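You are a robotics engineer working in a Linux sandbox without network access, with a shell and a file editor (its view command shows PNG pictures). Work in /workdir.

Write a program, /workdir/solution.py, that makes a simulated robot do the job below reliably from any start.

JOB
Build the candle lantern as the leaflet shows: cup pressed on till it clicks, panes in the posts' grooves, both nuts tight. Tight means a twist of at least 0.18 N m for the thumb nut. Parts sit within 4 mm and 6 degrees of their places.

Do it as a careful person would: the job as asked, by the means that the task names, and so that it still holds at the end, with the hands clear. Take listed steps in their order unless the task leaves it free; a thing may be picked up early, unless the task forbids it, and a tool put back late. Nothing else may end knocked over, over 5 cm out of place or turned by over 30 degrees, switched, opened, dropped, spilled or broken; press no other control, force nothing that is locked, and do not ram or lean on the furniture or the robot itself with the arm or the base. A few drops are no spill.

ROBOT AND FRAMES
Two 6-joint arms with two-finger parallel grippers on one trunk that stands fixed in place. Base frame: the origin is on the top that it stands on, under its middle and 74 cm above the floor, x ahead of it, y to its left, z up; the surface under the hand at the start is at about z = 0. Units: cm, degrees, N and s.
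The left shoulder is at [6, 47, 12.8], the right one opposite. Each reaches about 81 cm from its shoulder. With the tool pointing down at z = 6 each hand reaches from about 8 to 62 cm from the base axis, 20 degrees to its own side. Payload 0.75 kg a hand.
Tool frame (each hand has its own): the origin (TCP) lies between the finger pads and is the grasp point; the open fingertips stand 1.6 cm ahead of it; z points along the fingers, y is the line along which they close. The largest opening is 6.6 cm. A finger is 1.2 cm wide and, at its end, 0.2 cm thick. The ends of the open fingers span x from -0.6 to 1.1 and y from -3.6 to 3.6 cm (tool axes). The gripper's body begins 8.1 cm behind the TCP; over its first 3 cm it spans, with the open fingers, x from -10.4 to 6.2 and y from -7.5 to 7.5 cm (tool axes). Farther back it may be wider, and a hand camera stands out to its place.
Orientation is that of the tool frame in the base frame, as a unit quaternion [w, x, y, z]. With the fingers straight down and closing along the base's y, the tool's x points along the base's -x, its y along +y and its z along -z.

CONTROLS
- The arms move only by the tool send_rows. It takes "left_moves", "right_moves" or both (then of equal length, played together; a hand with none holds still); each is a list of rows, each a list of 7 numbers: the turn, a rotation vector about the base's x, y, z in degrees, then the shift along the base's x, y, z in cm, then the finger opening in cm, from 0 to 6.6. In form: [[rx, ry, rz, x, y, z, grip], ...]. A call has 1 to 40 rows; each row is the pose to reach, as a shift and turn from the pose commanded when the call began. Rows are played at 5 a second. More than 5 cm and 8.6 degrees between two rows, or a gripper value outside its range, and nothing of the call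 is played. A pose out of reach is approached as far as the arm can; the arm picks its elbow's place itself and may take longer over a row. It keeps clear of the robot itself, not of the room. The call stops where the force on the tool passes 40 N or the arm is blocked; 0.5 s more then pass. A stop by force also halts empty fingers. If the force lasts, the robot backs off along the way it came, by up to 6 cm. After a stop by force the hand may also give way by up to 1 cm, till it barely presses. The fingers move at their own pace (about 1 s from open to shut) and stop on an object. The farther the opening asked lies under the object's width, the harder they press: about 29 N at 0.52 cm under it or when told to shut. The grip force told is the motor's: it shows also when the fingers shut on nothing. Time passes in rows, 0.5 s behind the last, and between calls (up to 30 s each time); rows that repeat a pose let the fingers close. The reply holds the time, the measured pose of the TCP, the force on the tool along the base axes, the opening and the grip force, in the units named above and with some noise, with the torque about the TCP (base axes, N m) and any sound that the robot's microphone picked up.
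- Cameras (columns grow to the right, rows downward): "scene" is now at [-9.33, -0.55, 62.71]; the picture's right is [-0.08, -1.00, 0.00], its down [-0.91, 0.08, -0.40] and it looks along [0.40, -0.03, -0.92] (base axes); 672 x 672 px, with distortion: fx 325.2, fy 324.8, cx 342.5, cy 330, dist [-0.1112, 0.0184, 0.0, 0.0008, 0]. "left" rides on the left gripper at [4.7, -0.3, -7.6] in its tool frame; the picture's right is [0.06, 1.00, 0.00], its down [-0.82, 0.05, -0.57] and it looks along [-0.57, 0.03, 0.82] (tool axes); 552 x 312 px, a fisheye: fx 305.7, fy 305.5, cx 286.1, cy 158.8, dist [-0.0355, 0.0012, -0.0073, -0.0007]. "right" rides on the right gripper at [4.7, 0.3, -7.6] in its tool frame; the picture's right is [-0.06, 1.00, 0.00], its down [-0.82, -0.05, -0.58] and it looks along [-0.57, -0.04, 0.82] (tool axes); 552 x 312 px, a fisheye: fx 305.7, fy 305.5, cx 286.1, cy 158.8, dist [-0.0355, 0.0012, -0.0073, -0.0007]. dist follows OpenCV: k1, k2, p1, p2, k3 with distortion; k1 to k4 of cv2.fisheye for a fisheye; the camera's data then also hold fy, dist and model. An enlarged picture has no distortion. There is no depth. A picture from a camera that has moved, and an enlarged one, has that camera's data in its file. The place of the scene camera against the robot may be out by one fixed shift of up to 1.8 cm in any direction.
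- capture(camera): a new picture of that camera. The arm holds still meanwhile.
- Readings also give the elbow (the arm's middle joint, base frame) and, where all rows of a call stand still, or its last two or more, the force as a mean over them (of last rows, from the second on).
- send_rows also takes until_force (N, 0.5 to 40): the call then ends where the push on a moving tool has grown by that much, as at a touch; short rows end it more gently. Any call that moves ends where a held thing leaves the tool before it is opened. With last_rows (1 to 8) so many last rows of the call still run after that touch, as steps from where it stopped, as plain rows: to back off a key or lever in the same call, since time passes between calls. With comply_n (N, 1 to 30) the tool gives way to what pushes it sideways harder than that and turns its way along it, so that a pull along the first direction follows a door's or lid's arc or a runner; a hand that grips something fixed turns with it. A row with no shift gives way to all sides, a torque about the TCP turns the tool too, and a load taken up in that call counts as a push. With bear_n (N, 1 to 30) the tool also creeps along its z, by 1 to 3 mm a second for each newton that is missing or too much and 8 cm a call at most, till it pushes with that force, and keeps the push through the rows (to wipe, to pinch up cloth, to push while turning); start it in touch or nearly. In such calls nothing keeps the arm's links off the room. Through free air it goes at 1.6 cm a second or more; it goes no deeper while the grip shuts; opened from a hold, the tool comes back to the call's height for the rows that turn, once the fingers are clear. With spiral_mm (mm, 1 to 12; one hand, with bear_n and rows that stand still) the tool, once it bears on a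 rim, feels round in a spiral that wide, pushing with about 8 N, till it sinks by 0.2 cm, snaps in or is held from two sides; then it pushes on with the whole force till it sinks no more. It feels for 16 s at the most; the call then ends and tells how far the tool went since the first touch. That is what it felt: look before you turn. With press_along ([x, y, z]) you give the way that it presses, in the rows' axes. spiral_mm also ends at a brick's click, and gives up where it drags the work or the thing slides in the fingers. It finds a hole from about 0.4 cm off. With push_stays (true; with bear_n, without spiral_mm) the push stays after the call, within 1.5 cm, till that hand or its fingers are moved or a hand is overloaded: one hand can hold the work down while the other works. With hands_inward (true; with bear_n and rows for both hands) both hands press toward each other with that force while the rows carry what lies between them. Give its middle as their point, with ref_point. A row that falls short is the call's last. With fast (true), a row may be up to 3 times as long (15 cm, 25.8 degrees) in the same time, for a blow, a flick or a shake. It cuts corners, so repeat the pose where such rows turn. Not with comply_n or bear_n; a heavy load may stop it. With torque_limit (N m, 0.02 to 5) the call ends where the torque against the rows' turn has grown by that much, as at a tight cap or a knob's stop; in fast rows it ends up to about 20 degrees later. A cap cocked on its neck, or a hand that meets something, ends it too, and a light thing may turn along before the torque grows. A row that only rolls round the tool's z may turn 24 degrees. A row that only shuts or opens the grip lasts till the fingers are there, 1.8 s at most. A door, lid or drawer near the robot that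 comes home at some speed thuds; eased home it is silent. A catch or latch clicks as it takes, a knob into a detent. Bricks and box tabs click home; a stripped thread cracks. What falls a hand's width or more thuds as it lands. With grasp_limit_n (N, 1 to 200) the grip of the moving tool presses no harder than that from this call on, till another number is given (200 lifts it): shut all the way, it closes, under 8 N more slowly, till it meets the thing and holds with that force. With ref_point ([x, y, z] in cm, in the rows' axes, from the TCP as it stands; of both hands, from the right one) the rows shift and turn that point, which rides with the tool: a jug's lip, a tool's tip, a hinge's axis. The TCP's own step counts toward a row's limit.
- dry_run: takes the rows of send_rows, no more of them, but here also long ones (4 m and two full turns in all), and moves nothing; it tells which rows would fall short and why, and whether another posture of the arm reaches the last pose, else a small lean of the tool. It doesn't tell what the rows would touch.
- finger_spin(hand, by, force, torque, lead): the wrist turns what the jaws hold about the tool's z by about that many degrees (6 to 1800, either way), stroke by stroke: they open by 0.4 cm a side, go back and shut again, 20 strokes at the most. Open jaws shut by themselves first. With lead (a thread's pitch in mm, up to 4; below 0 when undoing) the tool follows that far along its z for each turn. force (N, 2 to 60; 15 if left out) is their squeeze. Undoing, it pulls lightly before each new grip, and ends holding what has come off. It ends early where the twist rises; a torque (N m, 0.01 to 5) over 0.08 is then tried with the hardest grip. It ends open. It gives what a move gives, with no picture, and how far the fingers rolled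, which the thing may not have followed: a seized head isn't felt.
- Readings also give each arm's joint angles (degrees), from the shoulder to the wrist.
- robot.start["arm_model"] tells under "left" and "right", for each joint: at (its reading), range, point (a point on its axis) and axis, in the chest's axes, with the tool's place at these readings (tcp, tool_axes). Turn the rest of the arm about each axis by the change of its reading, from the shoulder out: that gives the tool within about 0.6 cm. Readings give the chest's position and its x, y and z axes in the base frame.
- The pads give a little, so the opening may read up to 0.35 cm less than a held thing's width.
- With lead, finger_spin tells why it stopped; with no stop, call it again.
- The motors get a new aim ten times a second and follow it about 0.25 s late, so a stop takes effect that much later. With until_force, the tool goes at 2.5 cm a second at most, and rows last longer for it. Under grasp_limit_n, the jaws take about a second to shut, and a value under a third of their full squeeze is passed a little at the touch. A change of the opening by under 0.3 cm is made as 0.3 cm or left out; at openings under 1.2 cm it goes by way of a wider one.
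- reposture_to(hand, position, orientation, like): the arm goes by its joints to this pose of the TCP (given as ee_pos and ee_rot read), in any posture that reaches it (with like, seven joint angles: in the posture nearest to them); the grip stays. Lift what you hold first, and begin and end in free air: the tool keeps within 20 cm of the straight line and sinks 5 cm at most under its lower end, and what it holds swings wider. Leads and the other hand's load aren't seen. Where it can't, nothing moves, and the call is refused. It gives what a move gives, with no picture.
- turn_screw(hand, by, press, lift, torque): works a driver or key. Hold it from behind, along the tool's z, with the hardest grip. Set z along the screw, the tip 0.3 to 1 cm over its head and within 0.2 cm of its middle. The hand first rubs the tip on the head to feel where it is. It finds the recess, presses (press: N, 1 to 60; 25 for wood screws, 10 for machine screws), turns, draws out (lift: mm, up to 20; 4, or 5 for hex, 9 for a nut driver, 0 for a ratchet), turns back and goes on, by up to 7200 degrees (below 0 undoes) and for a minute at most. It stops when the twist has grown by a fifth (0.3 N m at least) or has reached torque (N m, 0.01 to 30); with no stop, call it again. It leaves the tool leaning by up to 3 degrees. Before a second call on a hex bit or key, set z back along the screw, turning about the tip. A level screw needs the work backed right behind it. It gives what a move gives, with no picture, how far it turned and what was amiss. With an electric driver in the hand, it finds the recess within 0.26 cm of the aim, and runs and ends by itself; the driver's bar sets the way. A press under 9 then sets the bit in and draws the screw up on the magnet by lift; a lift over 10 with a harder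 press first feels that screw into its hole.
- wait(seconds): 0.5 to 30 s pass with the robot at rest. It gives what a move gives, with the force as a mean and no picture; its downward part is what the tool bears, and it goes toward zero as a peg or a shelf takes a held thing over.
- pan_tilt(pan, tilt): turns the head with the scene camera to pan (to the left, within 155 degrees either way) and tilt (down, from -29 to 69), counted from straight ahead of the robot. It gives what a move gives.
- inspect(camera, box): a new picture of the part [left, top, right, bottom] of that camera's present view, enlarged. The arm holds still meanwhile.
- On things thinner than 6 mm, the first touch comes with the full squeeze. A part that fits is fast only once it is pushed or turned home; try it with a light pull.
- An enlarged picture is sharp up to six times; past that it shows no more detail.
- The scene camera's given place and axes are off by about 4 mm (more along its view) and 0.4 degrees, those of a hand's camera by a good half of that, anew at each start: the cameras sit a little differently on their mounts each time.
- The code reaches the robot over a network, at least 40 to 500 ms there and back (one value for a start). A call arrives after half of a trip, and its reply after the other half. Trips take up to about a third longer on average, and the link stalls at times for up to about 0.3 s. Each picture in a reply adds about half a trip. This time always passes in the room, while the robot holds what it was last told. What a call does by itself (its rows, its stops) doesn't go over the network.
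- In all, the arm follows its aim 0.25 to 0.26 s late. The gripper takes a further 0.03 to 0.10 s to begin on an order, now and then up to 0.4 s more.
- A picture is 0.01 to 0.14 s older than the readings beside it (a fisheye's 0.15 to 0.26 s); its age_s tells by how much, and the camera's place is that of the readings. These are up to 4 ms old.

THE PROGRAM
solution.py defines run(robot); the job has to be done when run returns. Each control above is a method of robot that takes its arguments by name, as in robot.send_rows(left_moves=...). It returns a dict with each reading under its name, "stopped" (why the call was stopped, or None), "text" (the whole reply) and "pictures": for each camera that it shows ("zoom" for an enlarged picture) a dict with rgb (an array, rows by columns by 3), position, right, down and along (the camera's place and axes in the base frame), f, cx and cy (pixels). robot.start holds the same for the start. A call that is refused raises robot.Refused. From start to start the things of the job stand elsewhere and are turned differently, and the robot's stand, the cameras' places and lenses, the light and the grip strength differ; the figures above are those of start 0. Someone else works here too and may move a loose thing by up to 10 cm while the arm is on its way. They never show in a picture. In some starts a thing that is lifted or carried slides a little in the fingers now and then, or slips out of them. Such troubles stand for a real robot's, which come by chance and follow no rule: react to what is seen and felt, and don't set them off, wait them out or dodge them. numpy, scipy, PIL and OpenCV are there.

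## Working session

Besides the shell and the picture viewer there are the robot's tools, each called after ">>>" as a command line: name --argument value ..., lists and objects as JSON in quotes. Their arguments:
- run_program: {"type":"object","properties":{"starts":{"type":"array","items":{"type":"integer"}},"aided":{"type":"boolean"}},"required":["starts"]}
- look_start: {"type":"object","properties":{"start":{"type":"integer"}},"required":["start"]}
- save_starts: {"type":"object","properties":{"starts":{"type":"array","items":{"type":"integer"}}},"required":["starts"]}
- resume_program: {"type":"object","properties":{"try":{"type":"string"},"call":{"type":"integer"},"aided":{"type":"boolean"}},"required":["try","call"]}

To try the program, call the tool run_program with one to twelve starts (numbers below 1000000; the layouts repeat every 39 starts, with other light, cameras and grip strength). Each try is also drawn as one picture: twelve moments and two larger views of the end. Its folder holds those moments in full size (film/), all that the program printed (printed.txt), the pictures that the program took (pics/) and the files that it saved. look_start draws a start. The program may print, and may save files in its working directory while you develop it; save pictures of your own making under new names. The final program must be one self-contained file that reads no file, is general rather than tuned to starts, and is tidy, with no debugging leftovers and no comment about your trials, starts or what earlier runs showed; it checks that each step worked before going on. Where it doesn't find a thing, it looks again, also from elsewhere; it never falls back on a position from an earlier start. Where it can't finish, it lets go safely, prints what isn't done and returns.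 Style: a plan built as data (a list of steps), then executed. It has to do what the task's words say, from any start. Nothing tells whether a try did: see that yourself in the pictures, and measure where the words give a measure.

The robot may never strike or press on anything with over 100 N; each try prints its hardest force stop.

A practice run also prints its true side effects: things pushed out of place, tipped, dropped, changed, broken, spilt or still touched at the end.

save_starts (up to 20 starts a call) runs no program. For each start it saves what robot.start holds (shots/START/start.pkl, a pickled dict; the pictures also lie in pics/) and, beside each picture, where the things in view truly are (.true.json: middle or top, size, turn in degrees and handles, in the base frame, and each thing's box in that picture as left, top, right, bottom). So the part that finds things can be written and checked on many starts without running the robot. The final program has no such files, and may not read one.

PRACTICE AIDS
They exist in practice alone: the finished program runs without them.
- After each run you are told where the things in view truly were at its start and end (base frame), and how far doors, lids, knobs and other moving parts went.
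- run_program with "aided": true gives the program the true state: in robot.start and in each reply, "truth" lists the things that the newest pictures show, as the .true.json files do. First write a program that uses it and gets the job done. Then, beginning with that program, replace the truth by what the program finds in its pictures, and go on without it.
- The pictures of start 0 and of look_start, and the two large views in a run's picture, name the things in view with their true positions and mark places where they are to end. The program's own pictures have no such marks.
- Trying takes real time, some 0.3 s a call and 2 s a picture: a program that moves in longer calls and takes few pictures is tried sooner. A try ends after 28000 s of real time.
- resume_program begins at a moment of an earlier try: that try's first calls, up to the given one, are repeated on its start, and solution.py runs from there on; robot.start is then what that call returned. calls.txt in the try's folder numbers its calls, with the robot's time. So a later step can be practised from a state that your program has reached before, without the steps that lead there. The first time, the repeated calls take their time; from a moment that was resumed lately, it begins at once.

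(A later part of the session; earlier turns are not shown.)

```bash
cd /workdir; cat src/c_parts.py src/h_sight.py
```

```text
# ---------------------------------------------------------------- the kit's parts (origin: middle of the foot)

BOARD = 2.2       # thickness of the base
SOCKET = 4.8      # the posts' sockets, from the base's middle
ROD = 8.5         # the rods, from the base's middle
ROD_TOP = 19.0
POST = 13.0       # a post between its shoulders
TENON = 1.5
PANE = 12.9
FRAME = 1.6
FOOT = 0.28       # thickness of the strap's feet
BAND = 0.23       # and of its arch
PITCH = 0.1       # of the rods' thread
CORNERS = ((1, 1), (-1, 1), (-1, -1), (1, -1))


def base_shape():
    shape = Shape().box(10, 6.8, 0, BOARD, weights=(0.3, 0.5, 1))
    for a, b in CORNERS:
        shape.loop(oblong(0.54, 0.54, BOARD, a * SOCKET, b * SOCKET), weight=1.5)
    for x in (-ROD, ROD):
        shape.round(0.29, BOARD + 0.3, ROD_TOP - 0.05, x, sides=12, weights=(0, 0.6, 1))
        shape.round(0.59, BOARD, BOARD + 0.3, x, sides=6, weights=(0.3, 0, 1))
    return shape.round(0.38, BOARD, BOARD + 0.7, sides=12)


def frame_shape():
    shape = Shape().box(10, 6.8, 0, FRAME, weights=(0.3, 0.5, 1), solid=False)
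    for side in (-1, 1):
        shape.box(3.5, 6.8, 0, FRAME, x=6.5 * side, weights=(0, 0, 0))
        shape.box(3.2, 1.9, 0, FRAME, y=4.9 * side, weights=(0, 0, 0))
        shape.loop(ring(0.4, FRAME, side * ROD, sides=12), weight=1.5)
    for a, b in CORNERS:
        shape.loop(oblong(0.59, 0.59, FRAME, a * SOCKET, b * SOCKET), weight=1.5)
    return shape.loop(oblong(3.0, 3.0, FRAME))


def post_shape(grooves=True):
    """A post; its grooves are in the faces that look along +x and +y."""
    shape = Shape().box(1.09, 1.09, 0, POST)
    for shoulder, way in ((POST, 1), (0, -1)):
        neck = shoulder + way * (TENON - 0.15)
        shape.box(0.5, 0.5, shoulder, neck, weights=(0.5, 1, 1))
        shape.block(oblong(0.5, 0.5, neck), oblong(0.35, 0.35, shoulder + way * TENON), weights=(0, 0, 0.7))
    if grooves:
        for out, across in ((X, Y), (Y, X)):
            for side in (-0.25, 0.25):
                lip = 1.09 * out + side * across
                shape.line(lip, lip + POST * Z, out, weight=0.7)
                shape.line(lip + POST * Z, 0.5 * out + side * across + POST * Z, Z)
    return shape


def pane_shape():
    shape = Shape().box(4.15, 0.16, 0, PANE)
    shape.clear = True
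    return shape


def cup_shape():
    shape = Shape().round(2.8, 0, 0.25, sides=32, weights=(0.4, 0, 1))
    shape.round(0.9, 0.25, 1.25, weights=(0, 0.5, 0)).round(1.41, 1.25, 3.4, weights=(0.4, 1, 1))
    return shape.loop(ring(1.13, 3.4))


def candle_shape():
    shape = Shape().round(1.05, 0.2, 6.7).round(0.08, 7.0, 7.77, sides=10, weights=(0, 0.3, 1))
    return shape.block(ring(1.05, 6.7), ring(0.75, 7.0), weights=(0, 0, 0.3))


def hood_shape():
    shape = Shape().box(2.85, 2.85, 0, 0.8, weights=(0, 0, 0)).box(3.9, 3.9, 0.8, 1.1, weights=(0.5, 0, 1))
    shape.block(oblong(3.9, 3.9, 1.1), oblong(1.4, 1.4, 3.22), weights=(0, 1, 1))
    shape.round(1.29, 3.22, 5.0, weights=(0.3, 0.7, 0))
    return shape.block(ring(1.62, 5.0), ring(0.1, 5.6), weights=(1, 0, 0))


def strap_shape():
    shape = Shape()
    for side in (-1, 1):
        shape.box(2.27, 1.1, 0, FOOT, side * 7.43, weights=(0.5, 0, 1))
        shape.loop(ring(0.41, FOOT, side * ROD, sides=12))
    half = np.array([(5.31, 0.25), (5.13, 4.5), (3.96, 6.5), (1.81, 7.48)])
    arch = np.r_[half, half[::-1] * [-1, 1]]
    for start, end in zip(arch, arch[1:]):
        out = unit(end - start)[::-1] * [BAND / 2, -BAND / 2]
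        side = np.array([start - out, start + out, end + out, end - out])
        shape.block(np.insert(side, 1, -0.9, 1), np.insert(side, 1, 0.9, 1), weights=(0.7, 0, 0.7))
    return shape


def nut_shape():
    shape = Shape().round(0.75, 0, 0.5, sides=12, weights=(0.4, 0.2, 0)).round(1.28, 0.5, 1.6, weights=(0.7, 1, 1))
    return shape.loop(ring(0.34, 1.6, sides=12), weight=2)


def rack_shape(half_x, half_y, height):
    return Shape().box(half_x, half_y, 0, height, weights=(0.3, 0.5, 1))


def lantern_shape():
    """The room that the finished lantern takes."""
    return Shape().box(10, 6.8, 0, ROD_TOP, weights=(0, 0, 0)).box(5.4, 3.9, ROD_TOP, 24.5, weights=(0, 0, 0))


def leaflet_shape():
    return Shape().block(oblong(0.6, 21.3, 0, 0.4), oblong(0.6, 21.3, 26, 14.9), weights=(0, 0, 0))


def finger_outline():
    """The edges of the open fingers that their own camera sees."""
    shape = Shape()
    for side in (-1, 1):
        near, far = np.array([0.86, 3.3 * side, 1.58]), np.array([-0.15, 3.3 * side, 1.58])
        shape.line(near, far, -Z, weight=2).line(far, far + [-0.67, 0, -4], -Z)
        shape.line(near + 0.05 * side * Y, near + [0.425, 1.45 * side, -2.5], -Z)
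    return shape


@cache
def hand_shape(opening):
    """The gripper's solids in its tool frame."""
    shape, none = Shape(), (0, 0, 0)
    for side in (-1, 1):
        inner = side * opening / 2
        shape.block(oblong(0.58, 0.13, 1.62, 0.35, inner + side * 0.1),
                    oblong(1.9, 1.2, -4.6, 0.55, inner + side * 1.17), weights=none)
        shape.box(2.2, 1.0, -8.1, -4.6, 0.3, inner + side * 1.45, weights=none)
    shape.box(2.6, 7.5, -10.8, -8.1, weights=none).box(3.0, 2.6, -21, -10.8, weights=none)
    return shape.box(3.9, 2.4, -13.5, -8.1, -6.5, weights=none).box(1.5, 1.3, -10.6, -8.1, 4.7, weights=none)


def limb_shape(half, span):
    return Shape().box(half, half, -half, span + half, weights=(0, 0, 0))


def pedestal_shape():
    shape = Shape().round(11.0, 0, 1.2, sides=8, weights=(0, 0, 0)).round(7.5, 0, 14, sides=8, weights=(0, 0, 0))
    return shape.box(7, 6, 0, 7, x=-13, weights=(0, 0, 0))


def mast_shape(head):
    shape = Shape().round(5.7, 0, 2.5, sides=12, weights=(0, 0, 0))
    return shape.block(oblong(3, 3, 0), oblong(3, 3, head[2] - 8, head[0] - 3, head[1]), weights=(0, 0, 0))


WIDE = 6.6  # the hand's largest opening
PAD = 0.25  # the middle of the finger pads, along the tool's x


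class Kind:
    """A kind of part: its shape, the turn that leaves it looking the same, and how it is gripped."""

    def __init__(self, name, shape, period, width=0.0, points=(), every=15, depth=0.0, tint="warm",
                 falls=(), low_holds=(), end_over=None, stock=()):
        self.name, self.shape, self.period, self.width, self.depth = name, shape, period, width, depth
        self.tint, self.stock = tint, stock  # of a rack: the kind and the pose of each part in it
        self.leans = (0, *falls)             # of its axis as it stands, and as it may lie after a fall
        self.points = np.array(points, float)
        self.holds = list(product(self.points, range(0, 360, every)))
        self.low_holds = list(low_holds)     # further points and headings, for when it lies
        self.flips = [np.eye(4)]             # turns end over end that leave it the same
        if end_over is not None:
            self.flips.append(pose(2 * shape.bounds[0], rot(180 * unit(end_over))))
        self.round = period == 15
        self.opening = min(width + (2.0 if width > 1 else 0.95), WIDE)
        self.height = shape.cloud[:, 2].max()
        self.point = np.array([PAD, 0, depth])  # where the hand holds it, in the tool's frame
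        self.overlap = self.height - points[0][2] - depth + 1.6 if points else 0.0  # of the fingers and the part

    def grips(self, tilt, lying=False):
        """Poses of the tool in the part's frame."""
        return [pose(point, hand_down(heading, tilt)) @ pose(-self.point)
                for point, heading in self.holds + self.low_holds * lying]

    def width_in(self, grip):
        return BAND if self is STRAP and abs(grip[0, 1]) > 0.5 else self.width

    def resting(self, axes):
        """Its pose at the origin when it rests on the table, turned that way."""
        return pose(-(self.shape.cloud @ axes[2]).min() * Z, axes)

    def clear_of(self, tool, spare=0.8):
        """The tool drawn back from a grip until the fingertips are off the part."""
        return tool @ pose(-(self.overlap + spare) * Z)


BASE = Kind("base", base_shape(), 180)
CUP = Kind("cup", cup_shape(), 15, 2.82, [(0, 0, 2.4)], depth=0.5, falls=(114, 180))
CANDLE = Kind("candle", candle_shape(), 15, 2.1, [(0, 0, 5.6)], depth=0.3, falls=(90,))
CORNER_POST = Kind("post", post_shape(), 360, 2.18, [(0, 0, 11.3)], 90, falls=(90,),
                   low_holds=product([(0, 0, 8.5)], range(0, 360, 90)), end_over=X + Y)
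GLASS = Kind("pane", pane_shape(), 180, 0.3, [(0, 0, 10.0)], 180, tint="green", end_over=X)
TOP_FRAME = Kind("frame", frame_shape(), 180, 3.8, [(0, 4.9, 0.9), (0, -4.9, 0.9)], 180, 0.95)
HOOD = Kind("hood", hood_shape(), 90, 3.24, [(0, 0, 4.6)], depth=0.4, falls=(120,))
STRAP = Kind("strap", strap_shape(), 180, 1.8, [(0, 0, 7.5)], 180, 0.3, "black", falls=(91.5,),
             low_holds=product([(5.2, 0, 3), (-5.2, 0, 3)], (90, 270)))
NUT = Kind("nut", nut_shape(), 15, 2.54, [(0, 0, 1.1)], depth=0.95, falls=(41, 90, 180))
POST_RACK = Kind("post rack", rack_shape(2.17, 11.0, 2.0), 180,
                 stock=[(CORNER_POST, flat(0, 5.6 * k - 8.4, z=2.0)) for k in range(4)])
PANE_RACK = Kind("pane rack", rack_shape(5.2, 10.0, 2.73), 180, tint="glassy",
                 stock=[(GLASS, flat(0, 5.0 * k - 7.5, z=0.5)) for k in range(4)])
LARGE = (TOP_FRAME, BASE, POST_RACK, PANE_RACK)
SMALL = (HOOD, STRAP, CUP, CANDLE, NUT, NUT)


class Part(Body):
    def __init__(self, kind, frame=np.eye(4), rack=None):
        super().__init__(kind.name, kind.shape, frame, rack)
        self.kind, self.rack = kind, rack
        self.grip, self.home = None, None     # how it was last taken, and from where (parent and pose on it)
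        self.lost, self.askew = False, False  # whether it has ever gone missing; whether it may lie on other things

    def fallen(self):
        return lean_of(self.pose) > 30 or bool(self.rack and not self.parent)


# ---------------------------------------------------------------- looking

def on_table(body, shift, turn):
    """A thing that stands flat may be out along the table and about the vertical only."""
    return Loose(body, (shift, shift, 0), (0, 0, 0 if body.kind.round and abs(body.pose[2, 2]) > 0.9 else turn))


def outline_points(bodies):
    return np.vstack([apply(body.pose, body.shape.cloud[::3]) for body in bodies])


class Sight:
    """Takes pictures, and corrects the poses of things, hands and cameras by them."""

    GOOD = 0.5  # the least quality of a fit that is believed

    def __init__(self, rig, things):
        self.rig, self.things = rig, things
        pictures = rig.robot.start["pictures"]
        self.lenses = {name: Lens(pictures[name]) for name in ("scene", "left", "right")}
        self.head = Body("scene camera", None, camera_pose(pictures["scene"]))
        self.table = None

    def view(self, arm=None, points=None):
        """A picture from an arm's camera, or else the scene camera; enlarged around points where they are given."""
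        name, camera = (arm.side, arm.camera) if arm else ("scene", self.head)
        if points is None:
            picture = self.rig.robot.capture(camera=name)["pictures"][name]
        else:
            lens = self.lenses[name]
            pixels = lens.project(apply(inv(camera.pose), points))
            low, high = pixels.min(0), pixels.max(0)
            side = int(np.clip((high - low).max() + 24, lens.size.max() / 6, lens.size.min()))
            corner = np.clip((low + high - side) / 2, 0, lens.size - side).astype(int)
            box = [*corner.tolist(), *(corner + side).tolist()]
            picture = self.rig.robot.inspect(camera=name, box=box)["pictures"]["zoom"]
        if arm:
            arm.stand(arm.linkage.sharpen(arm.joints, camera_pose(picture) @ inv(arm.mount)))
        return View(picture, camera, () if arm else self.rig.bodies())

    def turn_head(self, pan, tilt):
        self.rig.note(self.rig.robot.pan_tilt(pan=pan, tilt=tilt))
        self.head.pose = camera_pose(self.rig.robot.capture(camera="scene")["pictures"]["scene"])

    def screens(self):
        return [thing for thing in self.things if thing.name != "mast"]

    def measure(self, arm, views, bodies, loose, least=GOOD, rest=0.0):
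        """Fit bodies to the views, with the arm's hand loose too.

        A fit that is poorer than least for the first body, or than rest for the others, changes nothing and gives None.
        """
        if arm:
            loose = [Loose(arm.hand, doubt=arm.linkage.expect(arm.joints)), *loose]
        fit = Fit(views, bodies, loose, self.screens()).search()
        if fit.quality(bodies[0]) < least or fit.quality(*bodies[1:]) < rest:
            for item in loose:
                item.undo()
            return None
        if arm:
            root = loose[0].root
            arm.linkage.learn(arm.joints, arm.hand.pose, root @ fit.doubt[:6, :6] @ root.T)
            arm.stand(arm.joints)
        return fit

    def likeliest(self, views, part, places, loosen):
        """Of some poses that a part may have on its parent, take the one that fits best; gives its quality."""
        ranked = []
        for part.local in places:
            ranked.append((Fit(views, [part], [loosen()], self.screens()).search(600, 2).quality(), part.local))
        quality, part.local = max(ranked, key=lambda item: item[0])
        return quality

    def find_fingers(self, arm, views):
        """Correct the place of a hand's camera by where it sees the open fingers."""
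        fingers = Body("fingers", finger_outline(), parent=arm.hand)
        arm.camera.local = arm.mount
        return Fit(views, [fingers], [Loose(arm.camera, 0.2, 0.25)]).search().quality()

    def find_table(self, view):
        """Note the table's outline, and the leaflet that stands on it."""
        rim = view.on_level(view.patch(view.tint("grey", self.things)), 0)
        self.table = ConvexHull(rim[:, :2]).equations
        sheet = view.patch(view.tint("white", self.things))
        if len(sheet) > 200:
            left, right = view.on_level([sheet[np.argmax(sheet @ way)] for way in ((-1, 1), (1, 1))], 0)
            yaw = np.degrees(np.arctan2(right[0] - left[0], left[1] - right[1]))
            self.things.append(Body("leaflet", leaflet_shape(), flat(*(left + right)[:2] / 2, yaw)))

    def over_table(self, places, margin=0.0):
        return np.all(places[..., :2] @ self.table[:, :2].T + self.table[:, 2] < -margin, -1)

    def guesses(self, view, kind, lean, count=14):
        """Poses at which a kind of thing, at a lean, fills a patch of its colour that nothing known accounts for."""
        covered, tint = view.cover(self.things), view.tint(kind.tint, self.things)
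        free = tint & ~covered
        fill = np.where(covered, 0.3, tint)
        period, stance = 360 if lean % 180 else kind.period, kind.resting(rot(lean * X))
        yaws = [0] if period == 15 else np.arange(-period / 2, period / 2, 15 if lean else 6)
        cloud = apply(stance, kind.shape.cloud)[:, :2]
        middle, half = (cloud.max(0) + cloud.min(0)) / 2, np.ptp(cloud, axis=0) / 2
        step = np.clip(half.max() / 6, 0.5, 2.0) * (0.5 if kind is STRAP else 1)
        places = np.mgrid[-12:72:step, -70:70:step, 0:1].reshape(3, -1).T
        places = places[view.shows(places) & self.over_table(places, 2.0)]
        rim = oblong(*half + 0.9, 0.8, *middle)
        rim = np.concatenate(np.linspace(rim, np.roll(rim, 1, 0), 6, endpoint=False))
        found = []
        for yaw in yaws:
            inner, outer = apply(flat(0, 0, yaw) @ stance, kind.shape.filling), apply(flat(0, 0, yaw), rim)
            likely = places[view.read(free, places[:, None] + inner[:6]).sum(1) > 1]
            in_front = 0.1 + ((likely - view.camera.place)[:, :2] @ outer[:, :2].T < 0)
            scores = (view.read(fill, likely[:, None] + inner).mean(1)
                      - np.sum(view.read(free, likely[:, None] + outer) * in_front, 1) / in_front.sum(1))
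            found += [(scores[k], *likely[k, :2], yaw) for k in np.argsort(-scores)[:300] if scores[k] > 0.45]
        frames, standing = [], [thing for thing in self.things if isinstance(thing, Part)]
        for score, x, y, yaw in sorted(found, reverse=True):
            frame = flat(x, y, yaw)
            if any(length((x, y) - other[:2, 3]) < 2.2 and abs(wrap(yaw - yaw_of(other), period)) < 15 + lean / 9
                   for _, other in frames):
                continue
            if (self.over_table(apply(frame, oblong(*half, 0, *middle))).all()
                    and all(gap(kind.shape, frame @ stance, thing.shape, thing.pose) > -1.0 for thing in standing)):
                frames.append((score, frame))
                if len(frames) == count:
                    break
        return [(score, frame @ stance) for score, frame in frames]

    def find(self, arm, view, bodies, leans):
        """Look in a view for a part and what rides on it; a small one is made sure of in an enlarged picture."""
        part, before, found = bodies[0], bodies[0].pose, []
        for lean in leans:
            ranked = []
            for score, frame in self.guesses(view, part.kind, lean):
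                turns = 0 if lean else round((yaw_of(before) - yaw_of(frame)) / part.kind.period)
                part.pose = frame @ flat(0, 0, turns * part.kind.period)
                quality = Fit([view], bodies, [on_table(part, 0.8, 3 + lean / 15)], self.screens()).search(800, 2).quality()
                if quality > 0.42:
                    log(part.name, lean, round(score, 2), round(quality, 2), part.place[:2], yaw_of(part.pose).round())
                    ranked.append((quality + score / 2, part.pose))
                if quality > 0.8:
                    break
            for _, part.pose in sorted(ranked, key=lambda item: -item[0])[:4 if lean % 180 else 2]:
                if part.kind in LARGE:
                    return True
                close = self.view(arm, outline_points(bodies))
                quality = Fit([close], bodies, [on_table(part, 0.4, 1.5 + lean / 15)], self.screens()).search().quality()
                log('   close', part.name, lean, round(quality, 2), part.place[:2])
                if quality > self.GOOD:
                    found.append((quality, part.pose))
                if quality > 0.8:
                    break
        part.pose = max(found, key=lambda item: item[0], default=(0, before))[1]
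        return bool(found)

    def still_there(self, view, bodies):
        """Whether a view bears out a part where it stood, or hides it."""
        loose = on_table(bodies[0], 0.3, 1.0)
        fit = Fit([view], bodies, [loose], self.screens()).search(500, 2)
        shown = np.mean(view.shows(outline_points(bodies), set(self.screens()) - set(bodies)))
        log('still', bodies[0].name, round(fit.quality(), 2), round(shown, 2), loose.strain()[:2] * 0.3)
        if shown < 0.5 or length(loose.strain()) < 1:
            loose.undo()
        return shown < 0.5 or fit.quality() > 0.45

    def find_head(self, anchors):
        """Correct the scene camera's height and lean by how the large things stand on the table."""
        views = [self.view(None, outline_points([anchor])) for anchor in anchors]
        for _ in range(3):
            loose = [Loose(self.head, (0, 0, 0.8), (0.5, 0.5, 0)), *[on_table(anchor, 1, 1) for anchor in anchors]]
            fit = Fit(views, anchors, loose, self.screens()).refine((6, 4, 3, 2, 1.5, 1))
        return fit.quality()

    def find_grooves(self, view, post):
        """Of a post's four ways round, take the one whose grooves the picture shows; gives whether that is news."""
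        first, shown = post.local, []
        for turn in range(0, 360, 90):
            post.local = first @ flat(0, 0, turn)
            fit = Fit([view], [post], [Loose(post, 0.05, 0.5)], self.screens()).refine((2, 1.5, 1))
            shown.append(fit.support[post] - 0.35 * fit.seen[post])
        post.local = first @ flat(0, 0, 90 * np.argmax(shown))
        log('grooves', np.array(shown), yaw_of(post.pose))
        return np.argmax(shown) > 0
```

```bash
cd /workdir; cat src/f_arm.py; cat edit1.py; cat dev.py; cat harness.py; cat x1.py
```

```text
# ---------------------------------------------------------------- moving the arms

class Trouble(Exception):
    """A step did not go as it should; it may be tried again."""


class Play:
    """The dead bands of an arm's joints: how far an aim must lead its joint before friction lets it go."""

    HALF = np.array([0.17, 0.8, 0.38, 0.18, 0.26, 0.15])
    SCATTER = np.array([0.06, 0.15, 0.15, 0.08, 0.13, 0.1])

    def __init__(self):
        self.bands = np.c_[np.zeros(6), self.HALF]  # middle and half width
        self.doubt = np.array([np.diag([1.0, 0.1]) * half**2 for half in self.HALF])

    def lead(self, way):
        return self.bands[:, 0] + way * self.bands[:, 1]

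    def learn(self, way, short, travel):
        """Take in how far the joints, last moving that way, have stopped short."""
        growth = np.c_[self.SCATTER**2 * (0.15 + travel / 2), self.HALF**2 * travel / 2000]
        doubt = self.doubt + growth[:, None] * np.eye(2)
        row = np.c_[np.ones(6), way]
        spread = np.einsum("jab,jb->ja", doubt, row)
        gain = np.abs(way)[:, None] * spread / (np.sum(spread * row, 1) + self.SCATTER**2)[:, None]
        self.bands = self.bands + gain * short[:, None]
        self.bands[:, 1] = self.bands[:, 1].clip(0.3 * self.HALF, 2 * self.HALF)
        self.doubt = doubt - gain[:, :, None] * spread[:, None]


class Arm:
    """One arm: where it is, what it was told, and what it holds."""

    def __init__(self, start, side):
        self.side, self.linkage, self.play = side, Linkage(start, side), Play()
        self.hand = Body(side + " hand")
        self.limbs = [Body(side + " limb", limb_shape(3.2, span)) for span in self.linkage.lengths[:2]]
        self.pedestal = Body(side + " pedestal", pedestal_shape(), flat(*self.linkage.shoulder[:2]))
        self.note(start)
        self.mount = inv(self.linkage.told(self.joints)) @ camera_pose(start["pictures"][side])
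        self.camera = Body(side + " camera", None, self.mount, self.hand)
        self.aim, self.way = self.joints, np.zeros(6)
        self.opening, self.held = WIDE, None
        self.failed = []  # poses of the tool at which a grip has not come about

    def note(self, reply):
        self.width, self.squeeze = reply[self.side + "_grip_width"], reply[self.side + "_grip_force"]
        self.force = np.array(reply[self.side + "_ft_force"])
        self.moment = np.array(reply[self.side + "_moment"])
        self.hand.shape = hand_shape(round(self.width, 1))
        self.stand(self.linkage.read(reply, self.side))

    def stand(self, joints):
        self.joints = joints
        self.hand.pose = self.linkage.real(joints)
        for limb, frame in zip(self.limbs, self.linkage.limb_poses(joints)):
            limb.pose = frame

    def aims(self, path):
        """Aims that lead the joints along a path: they go to the middle of the joints' play, then ahead of the joints."""
        at, aims = self.joints, []
        self.way = np.zeros(6)
        for joints in (at, *path):
            self.way, at = (self.way + (joints - at) / 0.06).clip(-1, 1), joints
            aims.append(joints + self.play.lead(self.way))
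        return aims

    def rows(self, aims, openings=None):
        origin = self.linkage.told(self.aim)
        return [[*np.roll(offset(self.linkage.told(aim), origin), 3).tolist(), opening]
                for aim, opening in zip(aims, openings or [self.opening] * len(aims))]

    def line(self, goal, start=None):
        """Joint angles along the straight way to goal, or None where a part of it is out of reach."""
        start = self.hand.pose if start is None else start
        step = offset(goal, start)
        count = int(max(length(step[:3]) / 1.5, length(step[3:]) / 5)) + 1
        path = [self.linkage.solve(moved(start, step * k / count), self.linkage.STRETCH + 0.5)
                for k in range(1, count + 1)]
        return None if any(joints is None for joints in path) else path


def spread(paths, stride):
    """Paths that are played together ({arm: postures}) in steps of stride cm at most, without their starts."""
    dense = {arm: [] for arm in paths}
    for legs in zip(*map(pairwise, paths.values())):
        count = max(arm.linkage.rows_for(*leg, stride) for arm, leg in zip(paths, legs))
        for arm, leg in zip(paths, legs):
            dense[arm] += list(np.linspace(*leg, count + 1)[1:])
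    return dense


class Rig:
    """The robot's controls, with both arms kept track of."""

    def __init__(self, robot):
        self.robot = robot
        self.left, self.right = self.arms = [Arm(robot.start, side) for side in ("left", "right")]
        self.heard = ""

    def bodies(self):
        return [body for arm in self.arms for body in (arm.hand, *arm.limbs)]

    def note(self, reply):
        for arm in self.arms:
            arm.note(reply)
        self.heard += "".join(line for line in reply["text"].splitlines() if line.startswith("heard"))
        return reply

    def send(self, aims, openings=None, **options):
        """Give the arms their aims ({arm: joint angles}), one a row."""
        moves = {arm.side + "_moves": arm.rows(path, openings) for arm, path in aims.items()}
        reply = self.note(self.robot.send_rows(**moves, **options))
        for arm, path in aims.items():
            arm.aim = path[-1]
            if reply["stopped"] or "out of reach" in reply["text"]:
                arm.aim, arm.way = arm.joints, np.zeros(6)
        return reply["stopped"]

    def drive(self, paths, stride=3.0, **options):
        """Lead arms together along their paths, at about stride cm a row; gives why they stopped, if they did."""
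        paths = spread({arm: [arm.joints, *path] for arm, path in paths.items()}, stride)
        total = max(map(len, paths.values()))
        for first in range(0, total, 28):
            legs = {arm: [arm.joints, *path[first:first + 28]] for arm, path in paths.items()}
            aims = spread({arm: [arm.aim, *arm.aims(leg[1:])] for arm, leg in legs.items()}, 4.1)
            rest = 2 * (first + 28 >= total)
            stopped = self.send({arm: path + path[-1:] * rest for arm, path in aims.items()}, **options)
            if stopped:
                return stopped
            for arm, leg in legs.items():
                arm.play.learn(arm.way, leg[-1] - arm.joints, length(leg[-1] - leg[0]))
        return None

    def travel(self, paths, stride=3.0):
        if self.drive(paths, stride):
            raise Trouble("a move was cut short")

    def grip(self, arms, opening, **options):
        for arm in arms:
            arm.opening = opening
        self.drive({arm: [arm.joints] for arm in arms}, **options)

    def ease(self, arm):
        """Take the aims to the middle of the joints' play, so that the arm neither pushes nor drifts when shaken."""
        self.drive({arm: [arm.joints]})

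    def roll(self, arm, moves, **options):
        """Roll the tool and work the fingers, and leave the other joints be; moves are (turn, opening), one a row."""
        turns, openings = zip(*moves)
        arm.opening = openings[-1]
        return self.send({arm: [arm.aim + turn * np.eye(6)[5] for turn in np.cumsum(turns)]}, openings, **options)

    def push(self, arm, joints, force):
        """From a posture in touch with something, push straight down on it with about a force."""
        lead = arm.linkage.give(joints, -force * Z)
        aim = joints + arm.play.lead((lead * Linkage.STIFFNESS).clip(-1, 1)) + lead
        return self.send({arm: spread({arm: [arm.aim, aim]}, 0.5)[arm] + [aim] * 3})

    def bear(self, arm, goal, force, stride):
        """Lead the tool straight to goal while it pushes with about a force."""
        path = arm.line(goal)
        if path is None:
            raise Trouble(f"the {arm.side} hand does not reach")
        self.lean(arm, path, force, stride)

    def lean(self, arm, path, force, stride):
        """Lead an arm through postures while its tool pushes with about a force."""
        aims = [aim + arm.linkage.give(joints, force) for aim, joints in zip(arm.aims(path)[1:], path)]
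        aims = spread({arm: [arm.aim, *aims]}, stride)[arm] + aims[-1:] * 2
        if any(self.send({arm: aims[first:first + 40]}) for first in range(0, len(aims), 40)):
            raise Trouble("a push was cut short")

    def rub(self, arm, goal, radius, force):
        """Lead the tool twice round a small circle about goal, while it bears down with about a force."""
        circle = ring(radius, 0, sides=12)
        path = [arm.linkage.solve(shifted(goal, shift), 60) for shift in (*circle, *circle[::-1], 0 * Z)]
        if any(joints is None for joints in path):
            raise Trouble(f"the {arm.side} hand does not reach")
        self.lean(arm, path, -force * Z, 1.0)

    def slide(self, arm, goal, stride=1.5):
        """Take the tool straight to goal."""
        path = arm.line(goal)
        if path is None:
            raise Trouble(f"the {arm.side} hand does not reach")
        self.travel({arm: path}, stride)

    def nudge(self, arm, goal, point, shift):
        """Shift a point of the tool, and take back a part of the tool's turn from goal."""
        at = arm.hand.pose @ pose(point)
        turn = offset(goal, at)[3:]
        roll = (turn @ at[:3, 2]) * at[:3, 2]
        turn = turn * (length(turn - roll) > 0.5) + roll * (length(turn - roll) <= 0.5) * (length(roll) > 0.12)
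        self.slide(arm, moved(at, np.r_[shift, 0.6 * turn]) @ pose(-np.asarray(point)))

    def settle(self, arm, goal, point=(0, 0, 0), within=0.08, tries=6):
        """Correct until a point of the tool is where it belongs at goal."""
        for _ in range(tries):
            miss = apply(goal, point) - apply(arm.hand.pose, point)
            if length(miss * [1, 1, 0.4]) < within:
                break
            self.nudge(arm, goal, point, miss)

    def creep(self, arm, goal, point=(0, 0, 0), step=0.3, push=7.0, way=-Z):
        """Go along way to goal in small steps, or till the resistance has grown by push; gives the way left."""
        free, bands, stalls = [], arm.play.bands, 0
        while True:
            before = apply(arm.hand.pose, point)
            miss = apply(goal, point) - before
            left = miss @ way
            if stalls > push / 3 or (stalls and free and -arm.force @ way > np.median(free) + push):
                arm.play.bands = bands
                return left
            if left < 0.1:
                return left
            ahead = np.clip(left, 0.15, step)
            self.nudge(arm, goal, point, (stalls == 0) * 0.8 * (miss - left * way) + ahead * way)
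            if (apply(arm.hand.pose, point) - before) @ way > 0.45 * ahead:
                free.append(-arm.force @ way)
                bands, stalls = arm.play.bands, 0
            else:
                stalls += 1
import re
def sub(path, old, new, count=1):
    s=open('src/'+path).read()
    assert s.count(old)>=1,(path,old[:60])
    assert count!=1 or s.count(old)==1,(path,old[:60],s.count(old))
    open('src/'+path,'w').write(s.replace(old,new))
def between(path, start, end, new):
    s=open('src/'+path).read()
    assert s.count(start)==1,(path,start,s.count(start))
    a=s.index(start); b=s.index(end,a+len(start)) if end else len(s)
    open('src/'+path,'w').write(s[:a]+new+s[b:])
import glob,pickle,json,sys,time
for f in sorted(glob.glob('/workdir/src/*.py')): exec(compile(open(f).read(),f,'exec'))
np.set_printoptions(precision=2,suppress=True,linewidth=180)
from mont import mont
def pics(run): return [l for l in pickle.load(open(run+'/log.pkl','rb')) if l[5] is not None]
def overlay(view,bodies,screens=(),k=1,crop=None,gamma=0.8):
    im=cv2.resize((255*(view.rgb/255)**gamma).astype(np.uint8),None,fx=k,fy=k,interpolation=cv2.INTER_CUBIC)
    allp=[]
    for b in bodies:
        t=Trace(view,b,[*bodies,*screens],4.0)
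        if len(t.points)==0: continue
        t.locate(); gap,clear=t.match(3,1); allp.append(t.pixels)
        for p,g,c in zip(t.pixels,gap,clear):
            q=np.rint((p+0.5)*k-0.5).astype(int)
            im[max(q[1],0):q[1]+1+(k>1),max(q[0],0):q[0]+1+(k>1)]=(0,255,0) if abs(g)<1 and c>0.4 else (255,0,255)
    if crop and allp:
        a=np.vstack(allp); c=((a.min(0)+a.max(0))/2*k).astype(int); c=c.clip(crop//2,np.maximum(np.array(im.shape[1::-1])-crop//2,crop//2))
        im=im[max(c[1]-crop//2,0):c[1]+crop//2,max(c[0]-crop//2,0):c[0]+crop//2]
    return im
def filepic(base):
    p=json.load(open(base+'.json')); p['rgb']=cv2.imread(base+'.png')[...,::-1].copy(); return p
def rectify(view,frame,hx,hy,s=40):
    gx,gy=np.meshgrid(np.arange(-hx,hx,1/s),np.arange(hy,-hy,-1/s))
    px=view.project(apply(frame,np.stack([gx,gy,0*gx],-1))).astype(np.float32)
    return cv2.remap(view.rgb,px,None,cv2.INTER_CUBIC)
def pic_of(run,n):
    calls=[int(l.split()[0]) for l in open('/workdir/runs/%s/calls.txt'%run) if l.split()[-1] in('capture','inspect')]
    files=sorted((f for f in glob.glob('/workdir/runs/%s/pics/*.json'%run) if '.true' not in f),key=lambda f:int(f.split('/')[-1].split('_')[0]))
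    return files[len(files)-len(calls)+calls.index(n)][:-5]

def spy(*a): pass
def fmt(T): return '(%.2f %.2f %.2f y%.1f l%.1f)'%(*T[:3,3],yaw_of(T),lean_of(T))
GIVEN=[]
_fallen=Part.fallen
Part.fallen=lambda s: _fallen(s) and s not in GIVEN
"""dev only: logging, checkpoints, truth"""
from dev import *
import dev,os,traceback
LOG=open('log.txt','w') if not os.getcwd().rstrip('/').endswith('workdir') else sys.stdout
class Counted:
    def __init__(s,robot,n=0): s.__dict__.update(r=robot,n=n,truth=None,last=None,t=0,pic=None)
    def __getattr__(s,k):
        a=getattr(s.r,k)
        if k in('start','Refused'): return a
        def f(**kw):
            s.__dict__['n']+=1; r=a(**kw); s.__dict__['last']=r
            if r.get('truth'):
                s.__dict__['truth']=r['truth']
                if k in('capture','inspect'): print(json.dumps([s.n,[(t['name'],t['centre'],t['yaw'],t['tilt'],t['foot_top_z']) for t in r['truth']]]),file=open('truth.txt','a'))
            if 't' in r: s.__dict__['t']=r['t']
            if 'left_grip_width' in r: print(s.n,r['t'],k,len(kw.get('left_moves') or kw.get('right_moves') or []),*[x for a in('left','right') if a+'_moves' in kw for x in(a[0],r[a+'_ee_pos'],r[a+'_grip_width'],r[a+'_grip_force'],r[a+'_ft_force'],r[a+'_moment'],kw[a+'_moves'][-1][-1])],int(time.time()),file=open('raw.txt','a'))
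            if r.get('stopped'): log('STOPPED',r['stopped'])
            extra=[l for l in r['text'].split('\n') if not l.startswith(('stops so far','t:','left_','right_','chest','head pan','left joints allow','right joints allow','taken','truth'))] if k not in('capture','inspect') else []
            if extra: log('EXTRA',extra,[k for k in r if not k.startswith(('left_','right_','chest','head')) and k not in('t','text','pictures','stopped','truth')])
            return r
        return f
R=[None]; LAST={}
def log(*a):
    print('[%d %.0fs]'%((R[0].n,R[0].t) if R[0] else (0,0)),*a,file=LOG,flush=True)
dev.log=log
def fmt(T): return '(%.2f %.2f %.2f y%.1f l%.1f)'%(*T[:3,3],yaw_of(T),lean_of(T))
_measure=Sight.measure
def measure(self,arm,views,bodies,loose,*a,**k):
    t=time.process_time(); h0=arm.hand.pose if arm else None; fits=[]
    _undo=Loose.undo; shots=[]
    def draw():
        if not shots: shots.append([overlay(v,bodies,self.screens()) for v in views])
    def undo(s): draw(); _undo(s)
    _q=Fit.quality
    def q(s,*b): fits[:]=[s]; return _q(s,*b)
    Loose.undo=undo; Fit.quality=q
    try: f=_measure(self,arm,views,bodies,loose,*a,**k)
    finally: Loose.undo=_undo; Fit.quality=_q
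    draw(); os.makedirs('ov',exist_ok=True); mont(shots[0],len(views),'ov/%04d.jpg'%R[0].n)
    log('look',arm.side[0] if arm else '-','OK' if f else 'FAIL',' '.join('%s %.2f/%d'%(b.name[:6],fits[0].quality(b),fits[0].seen[b]) for b in bodies[:4]),'| hand',offset(arm.hand.pose,h0) if arm else '',
        *['| %s %s'%(l.body.name,offset(l.frame(),(l.first if l.body.parent is None else l.body.parent.pose@l.first)@l.pivot)) for l in loose[:2]],'%.1fs'%(time.process_time()-t))
    return f
Sight.measure=measure
def wrap_robot(robot,n=0): R[0]=Counted(robot,n); return R[0]
KINDS={k.name:k for k in list(globals().values()) if isinstance(k,Kind)}
class Pk(pickle.Pickler):
    def persistent_id(s,o):
        if isinstance(o,Kind): return ('kind',o.name)
        if isinstance(o,Counted): return ('robot','')
        if isinstance(o,Shape):
            for k in KINDS.values():
                if k.shape is o: return ('shape',k.name)
        if isinstance(o,Seat): return ('seat',o.name)
def seats_of(plan):
    out={}
    for step in plan:
        for a in step[2:]:
            for s in a if isinstance(a,list) else [a]:
                if isinstance(s,Seat): out[s.name]=s
    return out
def save(b,plan,number,tag=''):
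    with open('state_%d.pkl'%R[0].n,'wb') as f: Pk(f).dump((b,{n:(s.part,s.turn) for n,s in seats_of(plan).items()},plan[number][0],R[0].n))
    log('=====',plan[number][0],tag,'cpu %.0f'%time.process_time(),'rss',__import__('resource').getrusage(0).ru_maxrss//1024,time.strftime('%H:%M'))
def load(robot,path):
    plan=make_plan(); seats=seats_of(plan); c=wrap_robot(robot) if robot else None
    class Up(pickle.Unpickler):
        def persistent_load(s,p): return {'kind':lambda:KINDS[p[1]],'shape':lambda:KINDS[p[1]].shape,'robot':lambda:c,'seat':lambda:seats[p[1]]}[p[0]]()
    b,st,name,n=Up(open('/workdir/runs/'+path,'rb')).load()
    for k,(part,turn) in st.items(): seats[k].part,seats[k].turn=part,turn
    if robot:
        c.__dict__['n']=n
        for a in b.arms:
            if a.side+'_ee_pos' in robot.start: assert np.abs(a.linkage.read(robot.start,a.side)-a.joints).max()<1,'wrong call'
    if os.path.exists('/workdir/upgrade.py'): exec(open('/workdir/upgrade.py').read(),{**globals(),'b':b,'plan':plan})
    return b,plan,[s[0] for s in plan].index(name)
def show_truth(*names):
    for t in R[0].truth or []:
        if any(n in t['name'] for n in names): log('   truth',t['name'],t['centre'],t['yaw'],t['tilt'],t['foot_top_z'])
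_nudge=Rig.nudge
VERBOSE=[0]
def nudge(self,arm,goal,point,shift):
    b=apply(arm.hand.pose,point); _nudge(self,arm,goal,point,shift); a=apply(arm.hand.pose,point)
    if VERBOSE[0]: log('   nudge',shift,'gone',a-b,'miss',apply(goal,point)-a,offset(goal,arm.hand.pose)[3:],'F',arm.force)
Rig.nudge=nudge
def _print(*a): log('PRINT',*a); print(*a)
dev.print=_print
def main(robot,path=None,until=None,strict=False):
    if path: b,plan,first=load(robot,path)
    else: b,plan,first=Builder(wrap_robot(robot)),make_plan(),0
    for number,step in list(enumerate(plan))[first:]:
        save(b,plan,number)
        LAST.update(seats=seats_of(plan),plan=plan)
        if until and step[0].startswith(until): LAST['until']=1; return b
        if step[0]=='press the cup on':
            for p in b.parts(): log('   map',p.name,fmt(p.pose))
        try: ok=carry_out(b,step,*([1] if strict else []))
        except Exception: log(traceback.format_exc()); raise
        if not ok:
            if not strict: carry_out(b,("let go",Builder.give_up),2)
            print('not done:',step[0]); return b
    log('BUILT'); print('built in %.0f s'%R[0].t); return b
NAMES={'lantern base':BASE,'beeswax candle':CANDLE,'corner post':CORNER_POST,'glass pane':GLASS,'top frame':TOP_FRAME,'copper hood':HOOD,'strap handle':STRAP,'candle cup':CUP,'thumb nut':NUT}
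from harness import *
import harness as H
def torque_lead(arm,joints,force):
    return np.degrees(arm.linkage.jacobian(joints)[:3]).T@force/100/Linkage.STIFFNESS
def bear(rig,arm,tools,forces,rest=2):
    path=[arm.linkage.solve(t,59.5) for t in tools]
    aims=[a+torque_lead(arm,j,np.asarray(f,float)) for a,j,f in zip(arm.aims(path)[1:],path,forces)]
    aims=spread({arm:[arm.aim,*aims]},2.0)[arm]
    r=rig.send({arm:aims+aims[-1:]*rest})
    log('   bear',len(aims),'miss',offset(tools[-1],arm.hand.pose),'F',arm.force,r)
    return r
def tips(place,heading):
    return pose(place,hand_down(heading))@pose((-0.35,0,-1.6))
def truth_pane(b):
    R[0].capture(camera='scene')
    t=[t for t in R[0].truth if 'pane' in t['name'] and 'rack' not in t['name'] and np.hypot(t['centre'][0]-16.4,t['centre'][1]+6)>6.5]
    log('   TRUTH',[(k['centre'],k['yaw'],k['tilt'],k['foot_top_z']) for k in t]); return t
def snap(b,arm,name):
    v=b.sight.view(arm); z=b.sight.view(None,apply(arm.hand.pose,oblong(9,9,0)))
    mont([v.rgb,z.rgb],2,name+'.jpg'); return v,z
def drop(b,kind,rng,rows=None):
    """dev: take a part, start toward the middle and let go"""
    parts=[p for p in b.spare(kind) if not p.home]; rng.shuffle(parts)
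    for part in parts:
        way=b.way(part,part.pose,tilts=TILTS)
        if way: break
    else: return None
    b.pick(way); arm=way.arm
    space=b.space(arm); joints=None
    for x,y in ((22,-6 if arm is b.right else 8),(24,-12 if arm is b.right else 14),(26,-20 if arm is b.right else 22)):
        for z in (26,23,29):
            j=arm.linkage.solve(pose((x,y,z),hand_down(bearing_of(arm,np.array([x,y,0.])))))
            if joints is None and space.clearance(j)>1.2: joints=j
    path=spread({arm:[arm.joints,*space.route(joints)]},3.5)[arm]
    n=min(rows if rows is not None else int(rng.integers(0,8)),len(path)-2)
    path=path[:n+2] if n else [arm.joints]*2
    aims=spread({arm:[arm.aim,*arm.aims(path)]},4.1)[arm]; aims+=aims[-1:]*4
    arm.opening=part.kind.opening
    b.rig.send({arm:aims},[0.0]*max(len(aims)-7,0)+[arm.opening]*min(7,len(aims)))
    b.forget(part); part.attach(None); arm.held=None
    log('DROPPED',part.name,n,part.place)
    b.back_off(arm)
    return part
def true_near(part):
    c=apply(part.pose,part.shape.bounds[0])
    ts=[t for t in R[0].truth or [] if part.name in t['name'] and 'rack' not in t['name']]
    t=min(ts,key=lambda t:length(t['centre']-c),default=None)
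    return t and (t['centre'],t['yaw'],t['tilt'],'err %.2f'%length(t['centre']-c),'lean %.0f'%lean_of(part.pose))
def true_astray():
    return [(t['name'][-6:],t['centre'],t['tilt']) for t in R[0].truth or [] if t['tilt']>3]
def dump_views(b,arm,views,part):
    for v in views: v._maps={}
    with open('hunt_%d.pkl'%R[0].n,'wb') as f: Pk(f).dump((b,arm,[(v.rgb,v.lens,v.camera) for v in views],part,R[0].truth))
```

```bash
cd /workdir; rm -rf src_bak6; cp -r src src_bak6; grep -n "def tint" -A32 src/d_view.py; grep -n "def shows" -A14 src/d_view.py; grep -n "mean(\|median(" src/*.py | cut -c1-170; cat upgrade.py; cat t41.py; cat runs/062_start132/printed.txt | head -30
```

```text
90:    def tint(self, name, screens):
91-        """The pixels of a colour, judged against the grey of the table."""
92-        table = np.mgrid[4:56:1.5, -42:43:1.5, 0:1].reshape(3, -1).T
93-        grey = np.median(self.read(self.rgb, table[self.shows(table, screens)]), 0) + 1
94-        light = cv2.GaussianBlur(self.rgb.astype(np.float32), (0, 0), 0.7) / grey + 0.05
95-        warm, dark = light[..., 0] > 1.45 * light[..., 2], light.mean(2) < 0.6
96-        green = light[..., 1] > 1.07 * light[..., 0]
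97-        return {"warm": warm, "black": dark & ~warm, "white": light.min(2) > 1.4,
98-                "grey": (light.max(2) < 1.18 * light.min(2)) & ~dark & (light.min(2) < 1.6),
99-                "green": green, "glassy": green | (light[..., 0] > 1.2 * light[..., 2])}[name]
100-
101-    def patch(self, layer):
102-        """The pixels around the largest patch of a layer."""
103-        layer = cv2.morphologyEx(layer.astype(np.uint8), cv2.MORPH_OPEN, np.ones((7, 7), np.uint8))
104-        outlines = cv2.findContours(layer, cv2.RETR_EXTERNAL, cv2.CHAIN_APPROX_NONE)[0]
105-        return max(outlines, key=cv2.contourArea)[:, 0] if outlines else np.zeros((0, 2))
106-
107-    def hidden(self, points, bodies):
108-        hidden = np.zeros(len(points), bool)
109-        for body in map(self.frozen.get, bodies, bodies):
110-            back = inv(body.pose)
111-            hidden |= body.shape.hides(apply(back, points), apply(back, self.camera.place))
112-        return hidden
113-
114-    def samples(self, body, screens, spacing=5.0):
115-        """Points along the body's visible edges: place and direction (its own frame) and weight."""
116-        edges, frame = body.shape.edges, body.pose
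117-        eye = apply(inv(frame), self.camera.place)
118-        facing = [np.sum(unit(eye - edges[:, :3]) * edges[:, k:k + 3], 1) for k in (6, 9)]
119-        edges = edges[np.where(edges[:, 12] > 0, facing[0] * facing[1] < 0, np.maximum(*facing) > 0.03)]
120-        span = length(self.project(apply(frame, edges[:, :3])) - self.project(apply(frame, edges[:, 3:6])))
121-        counts = np.clip(np.rint(span / spacing), 1, 40).astype(int)
122-        index = np.repeat(np.arange(len(edges)), counts)
74:    def shows(self, points, screens=()):
75-        shown = self.inside(self.project(points)) & (apply(inv(self.camera.pose), points)[:, 2] > 2)
76-        shown[shown] = ~self.hidden(points[shown], screens)
77-        return shown
78-
79-    def cover(self, bodies, glass=False):
80-        """The pixels that the bodies fill."""
81-        layer = np.zeros(self.rgb.shape[:2], np.uint8)
82-        for body in map(self.frozen.get, bodies, bodies):
83-            for corners in () if body.shape.clear and not glass else body.shape.corners:
84-                points = apply(inv(self.camera.pose) @ body.pose, corners)
85-                pixels = self.lens.project(points[points[:, 2] > 0.2 * length(points)])
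86-                if len(pixels) > 2:
87-                    cv2.fillConvexPoly(layer, cv2.convexHull(np.rint(pixels).astype(np.int32)), 1)
88-        return cv2.dilate(layer, np.ones((3, 3), np.uint8)) > 0
src/b_shape.py:36:        middle = np.r_[low, high].mean(0)
src/d_view.py:93:        grey = np.median(self.read(self.rgb, table[self.shows(table, screens)]), 0) + 1
src/d_view.py:95:        warm, dark = light[..., 0] > 1.45 * light[..., 2], light.mean(2) < 0.6
src/f_arm.py:215:            if stalls > push / 3 or (stalls and free and -arm.force @ way > np.median(free) + push):
src/h_sight.py:114:            scores = (view.read(fill, likely[:, None] + inner).mean(1)
src/h_sight.py:161:        shown = np.mean(view.shows(outline_points(bodies), set(self.screens()) - set(bodies)))
src/i_hunt.py:51:        return np.mean([view.read(layer, points).mean(1) for view, layer in zip(self.views, self.layers)], 0)
src/i_hunt.py:61:        return np.mean(scores, 0)
src/i_hunt.py:71:                if all(np.mean(thing.shape.distances(apply(inv(thing.pose), points)) < 0) < 0.25 for thing in others):
src/j_job.py:172:        shift = np.mean([arm.linkage.errors[10:13] for arm in self.arms], 0) * [1, 1, 0]
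src/l_build.py:161:            frame = moved(frame, np.r_[(found - drawn).mean(0)[:2], 0, 0, 0, turn])
b.deck,b.base,b.post_rack,b.pane_rack=b.kit[:4]
if not b.under_way or len(b.under_way)==2: b.under_way=None,None,None

for a in b.arms:
    if not hasattr(a,'failed'): a.failed=[]

if b.sight.table is not None and b.sight.table.ndim==3: b.sight.table=ConvexHull(b.sight.table[:,0]).equations
for p in b.kit:
    if not hasattr(p,'rack'):
        p.rack={CORNER_POST:b.post_rack,GLASS:b.pane_rack}.get(p.kind); p.lost=bool(p.home and p.parent is None); p.askew=p.lost
from x1 import *
for a in sys.argv[1:]:
    b,plan,k=load(None,'061_start%s.pkl'%a.replace(':','/state_'))
    for part in b.parts():
        if part.fallen():
            t=time.time(); frame,way=Righter.best_way(b,part)
            print(a,part.name,fmt(part.pose),'->',(way.arm.side,round(way.cost,1),fmt(way.goal),'tilt',180-lean_of(frame@way.grip).round(),way.grip[:3,3]) if way else None,'%.1fs'%(time.time()-t))
post True True 0
tidy: there is no room to pull the pane clear
tidy: there is no room to pull the pane clear
tidy: there is no room to pull the pane clear
tidy: there is no room to pull the pane clear
pane False True 1
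numpy/_core/fromnumeric.py:3860: RuntimeWarning: Mean of empty slice.
  return _methods._mean(a, axis=axis, dtype=dtype,
numpy/_core/_methods.py:136: RuntimeWarning: invalid value encountered in divide
  ret = um.true_divide(
strap True True 1
```

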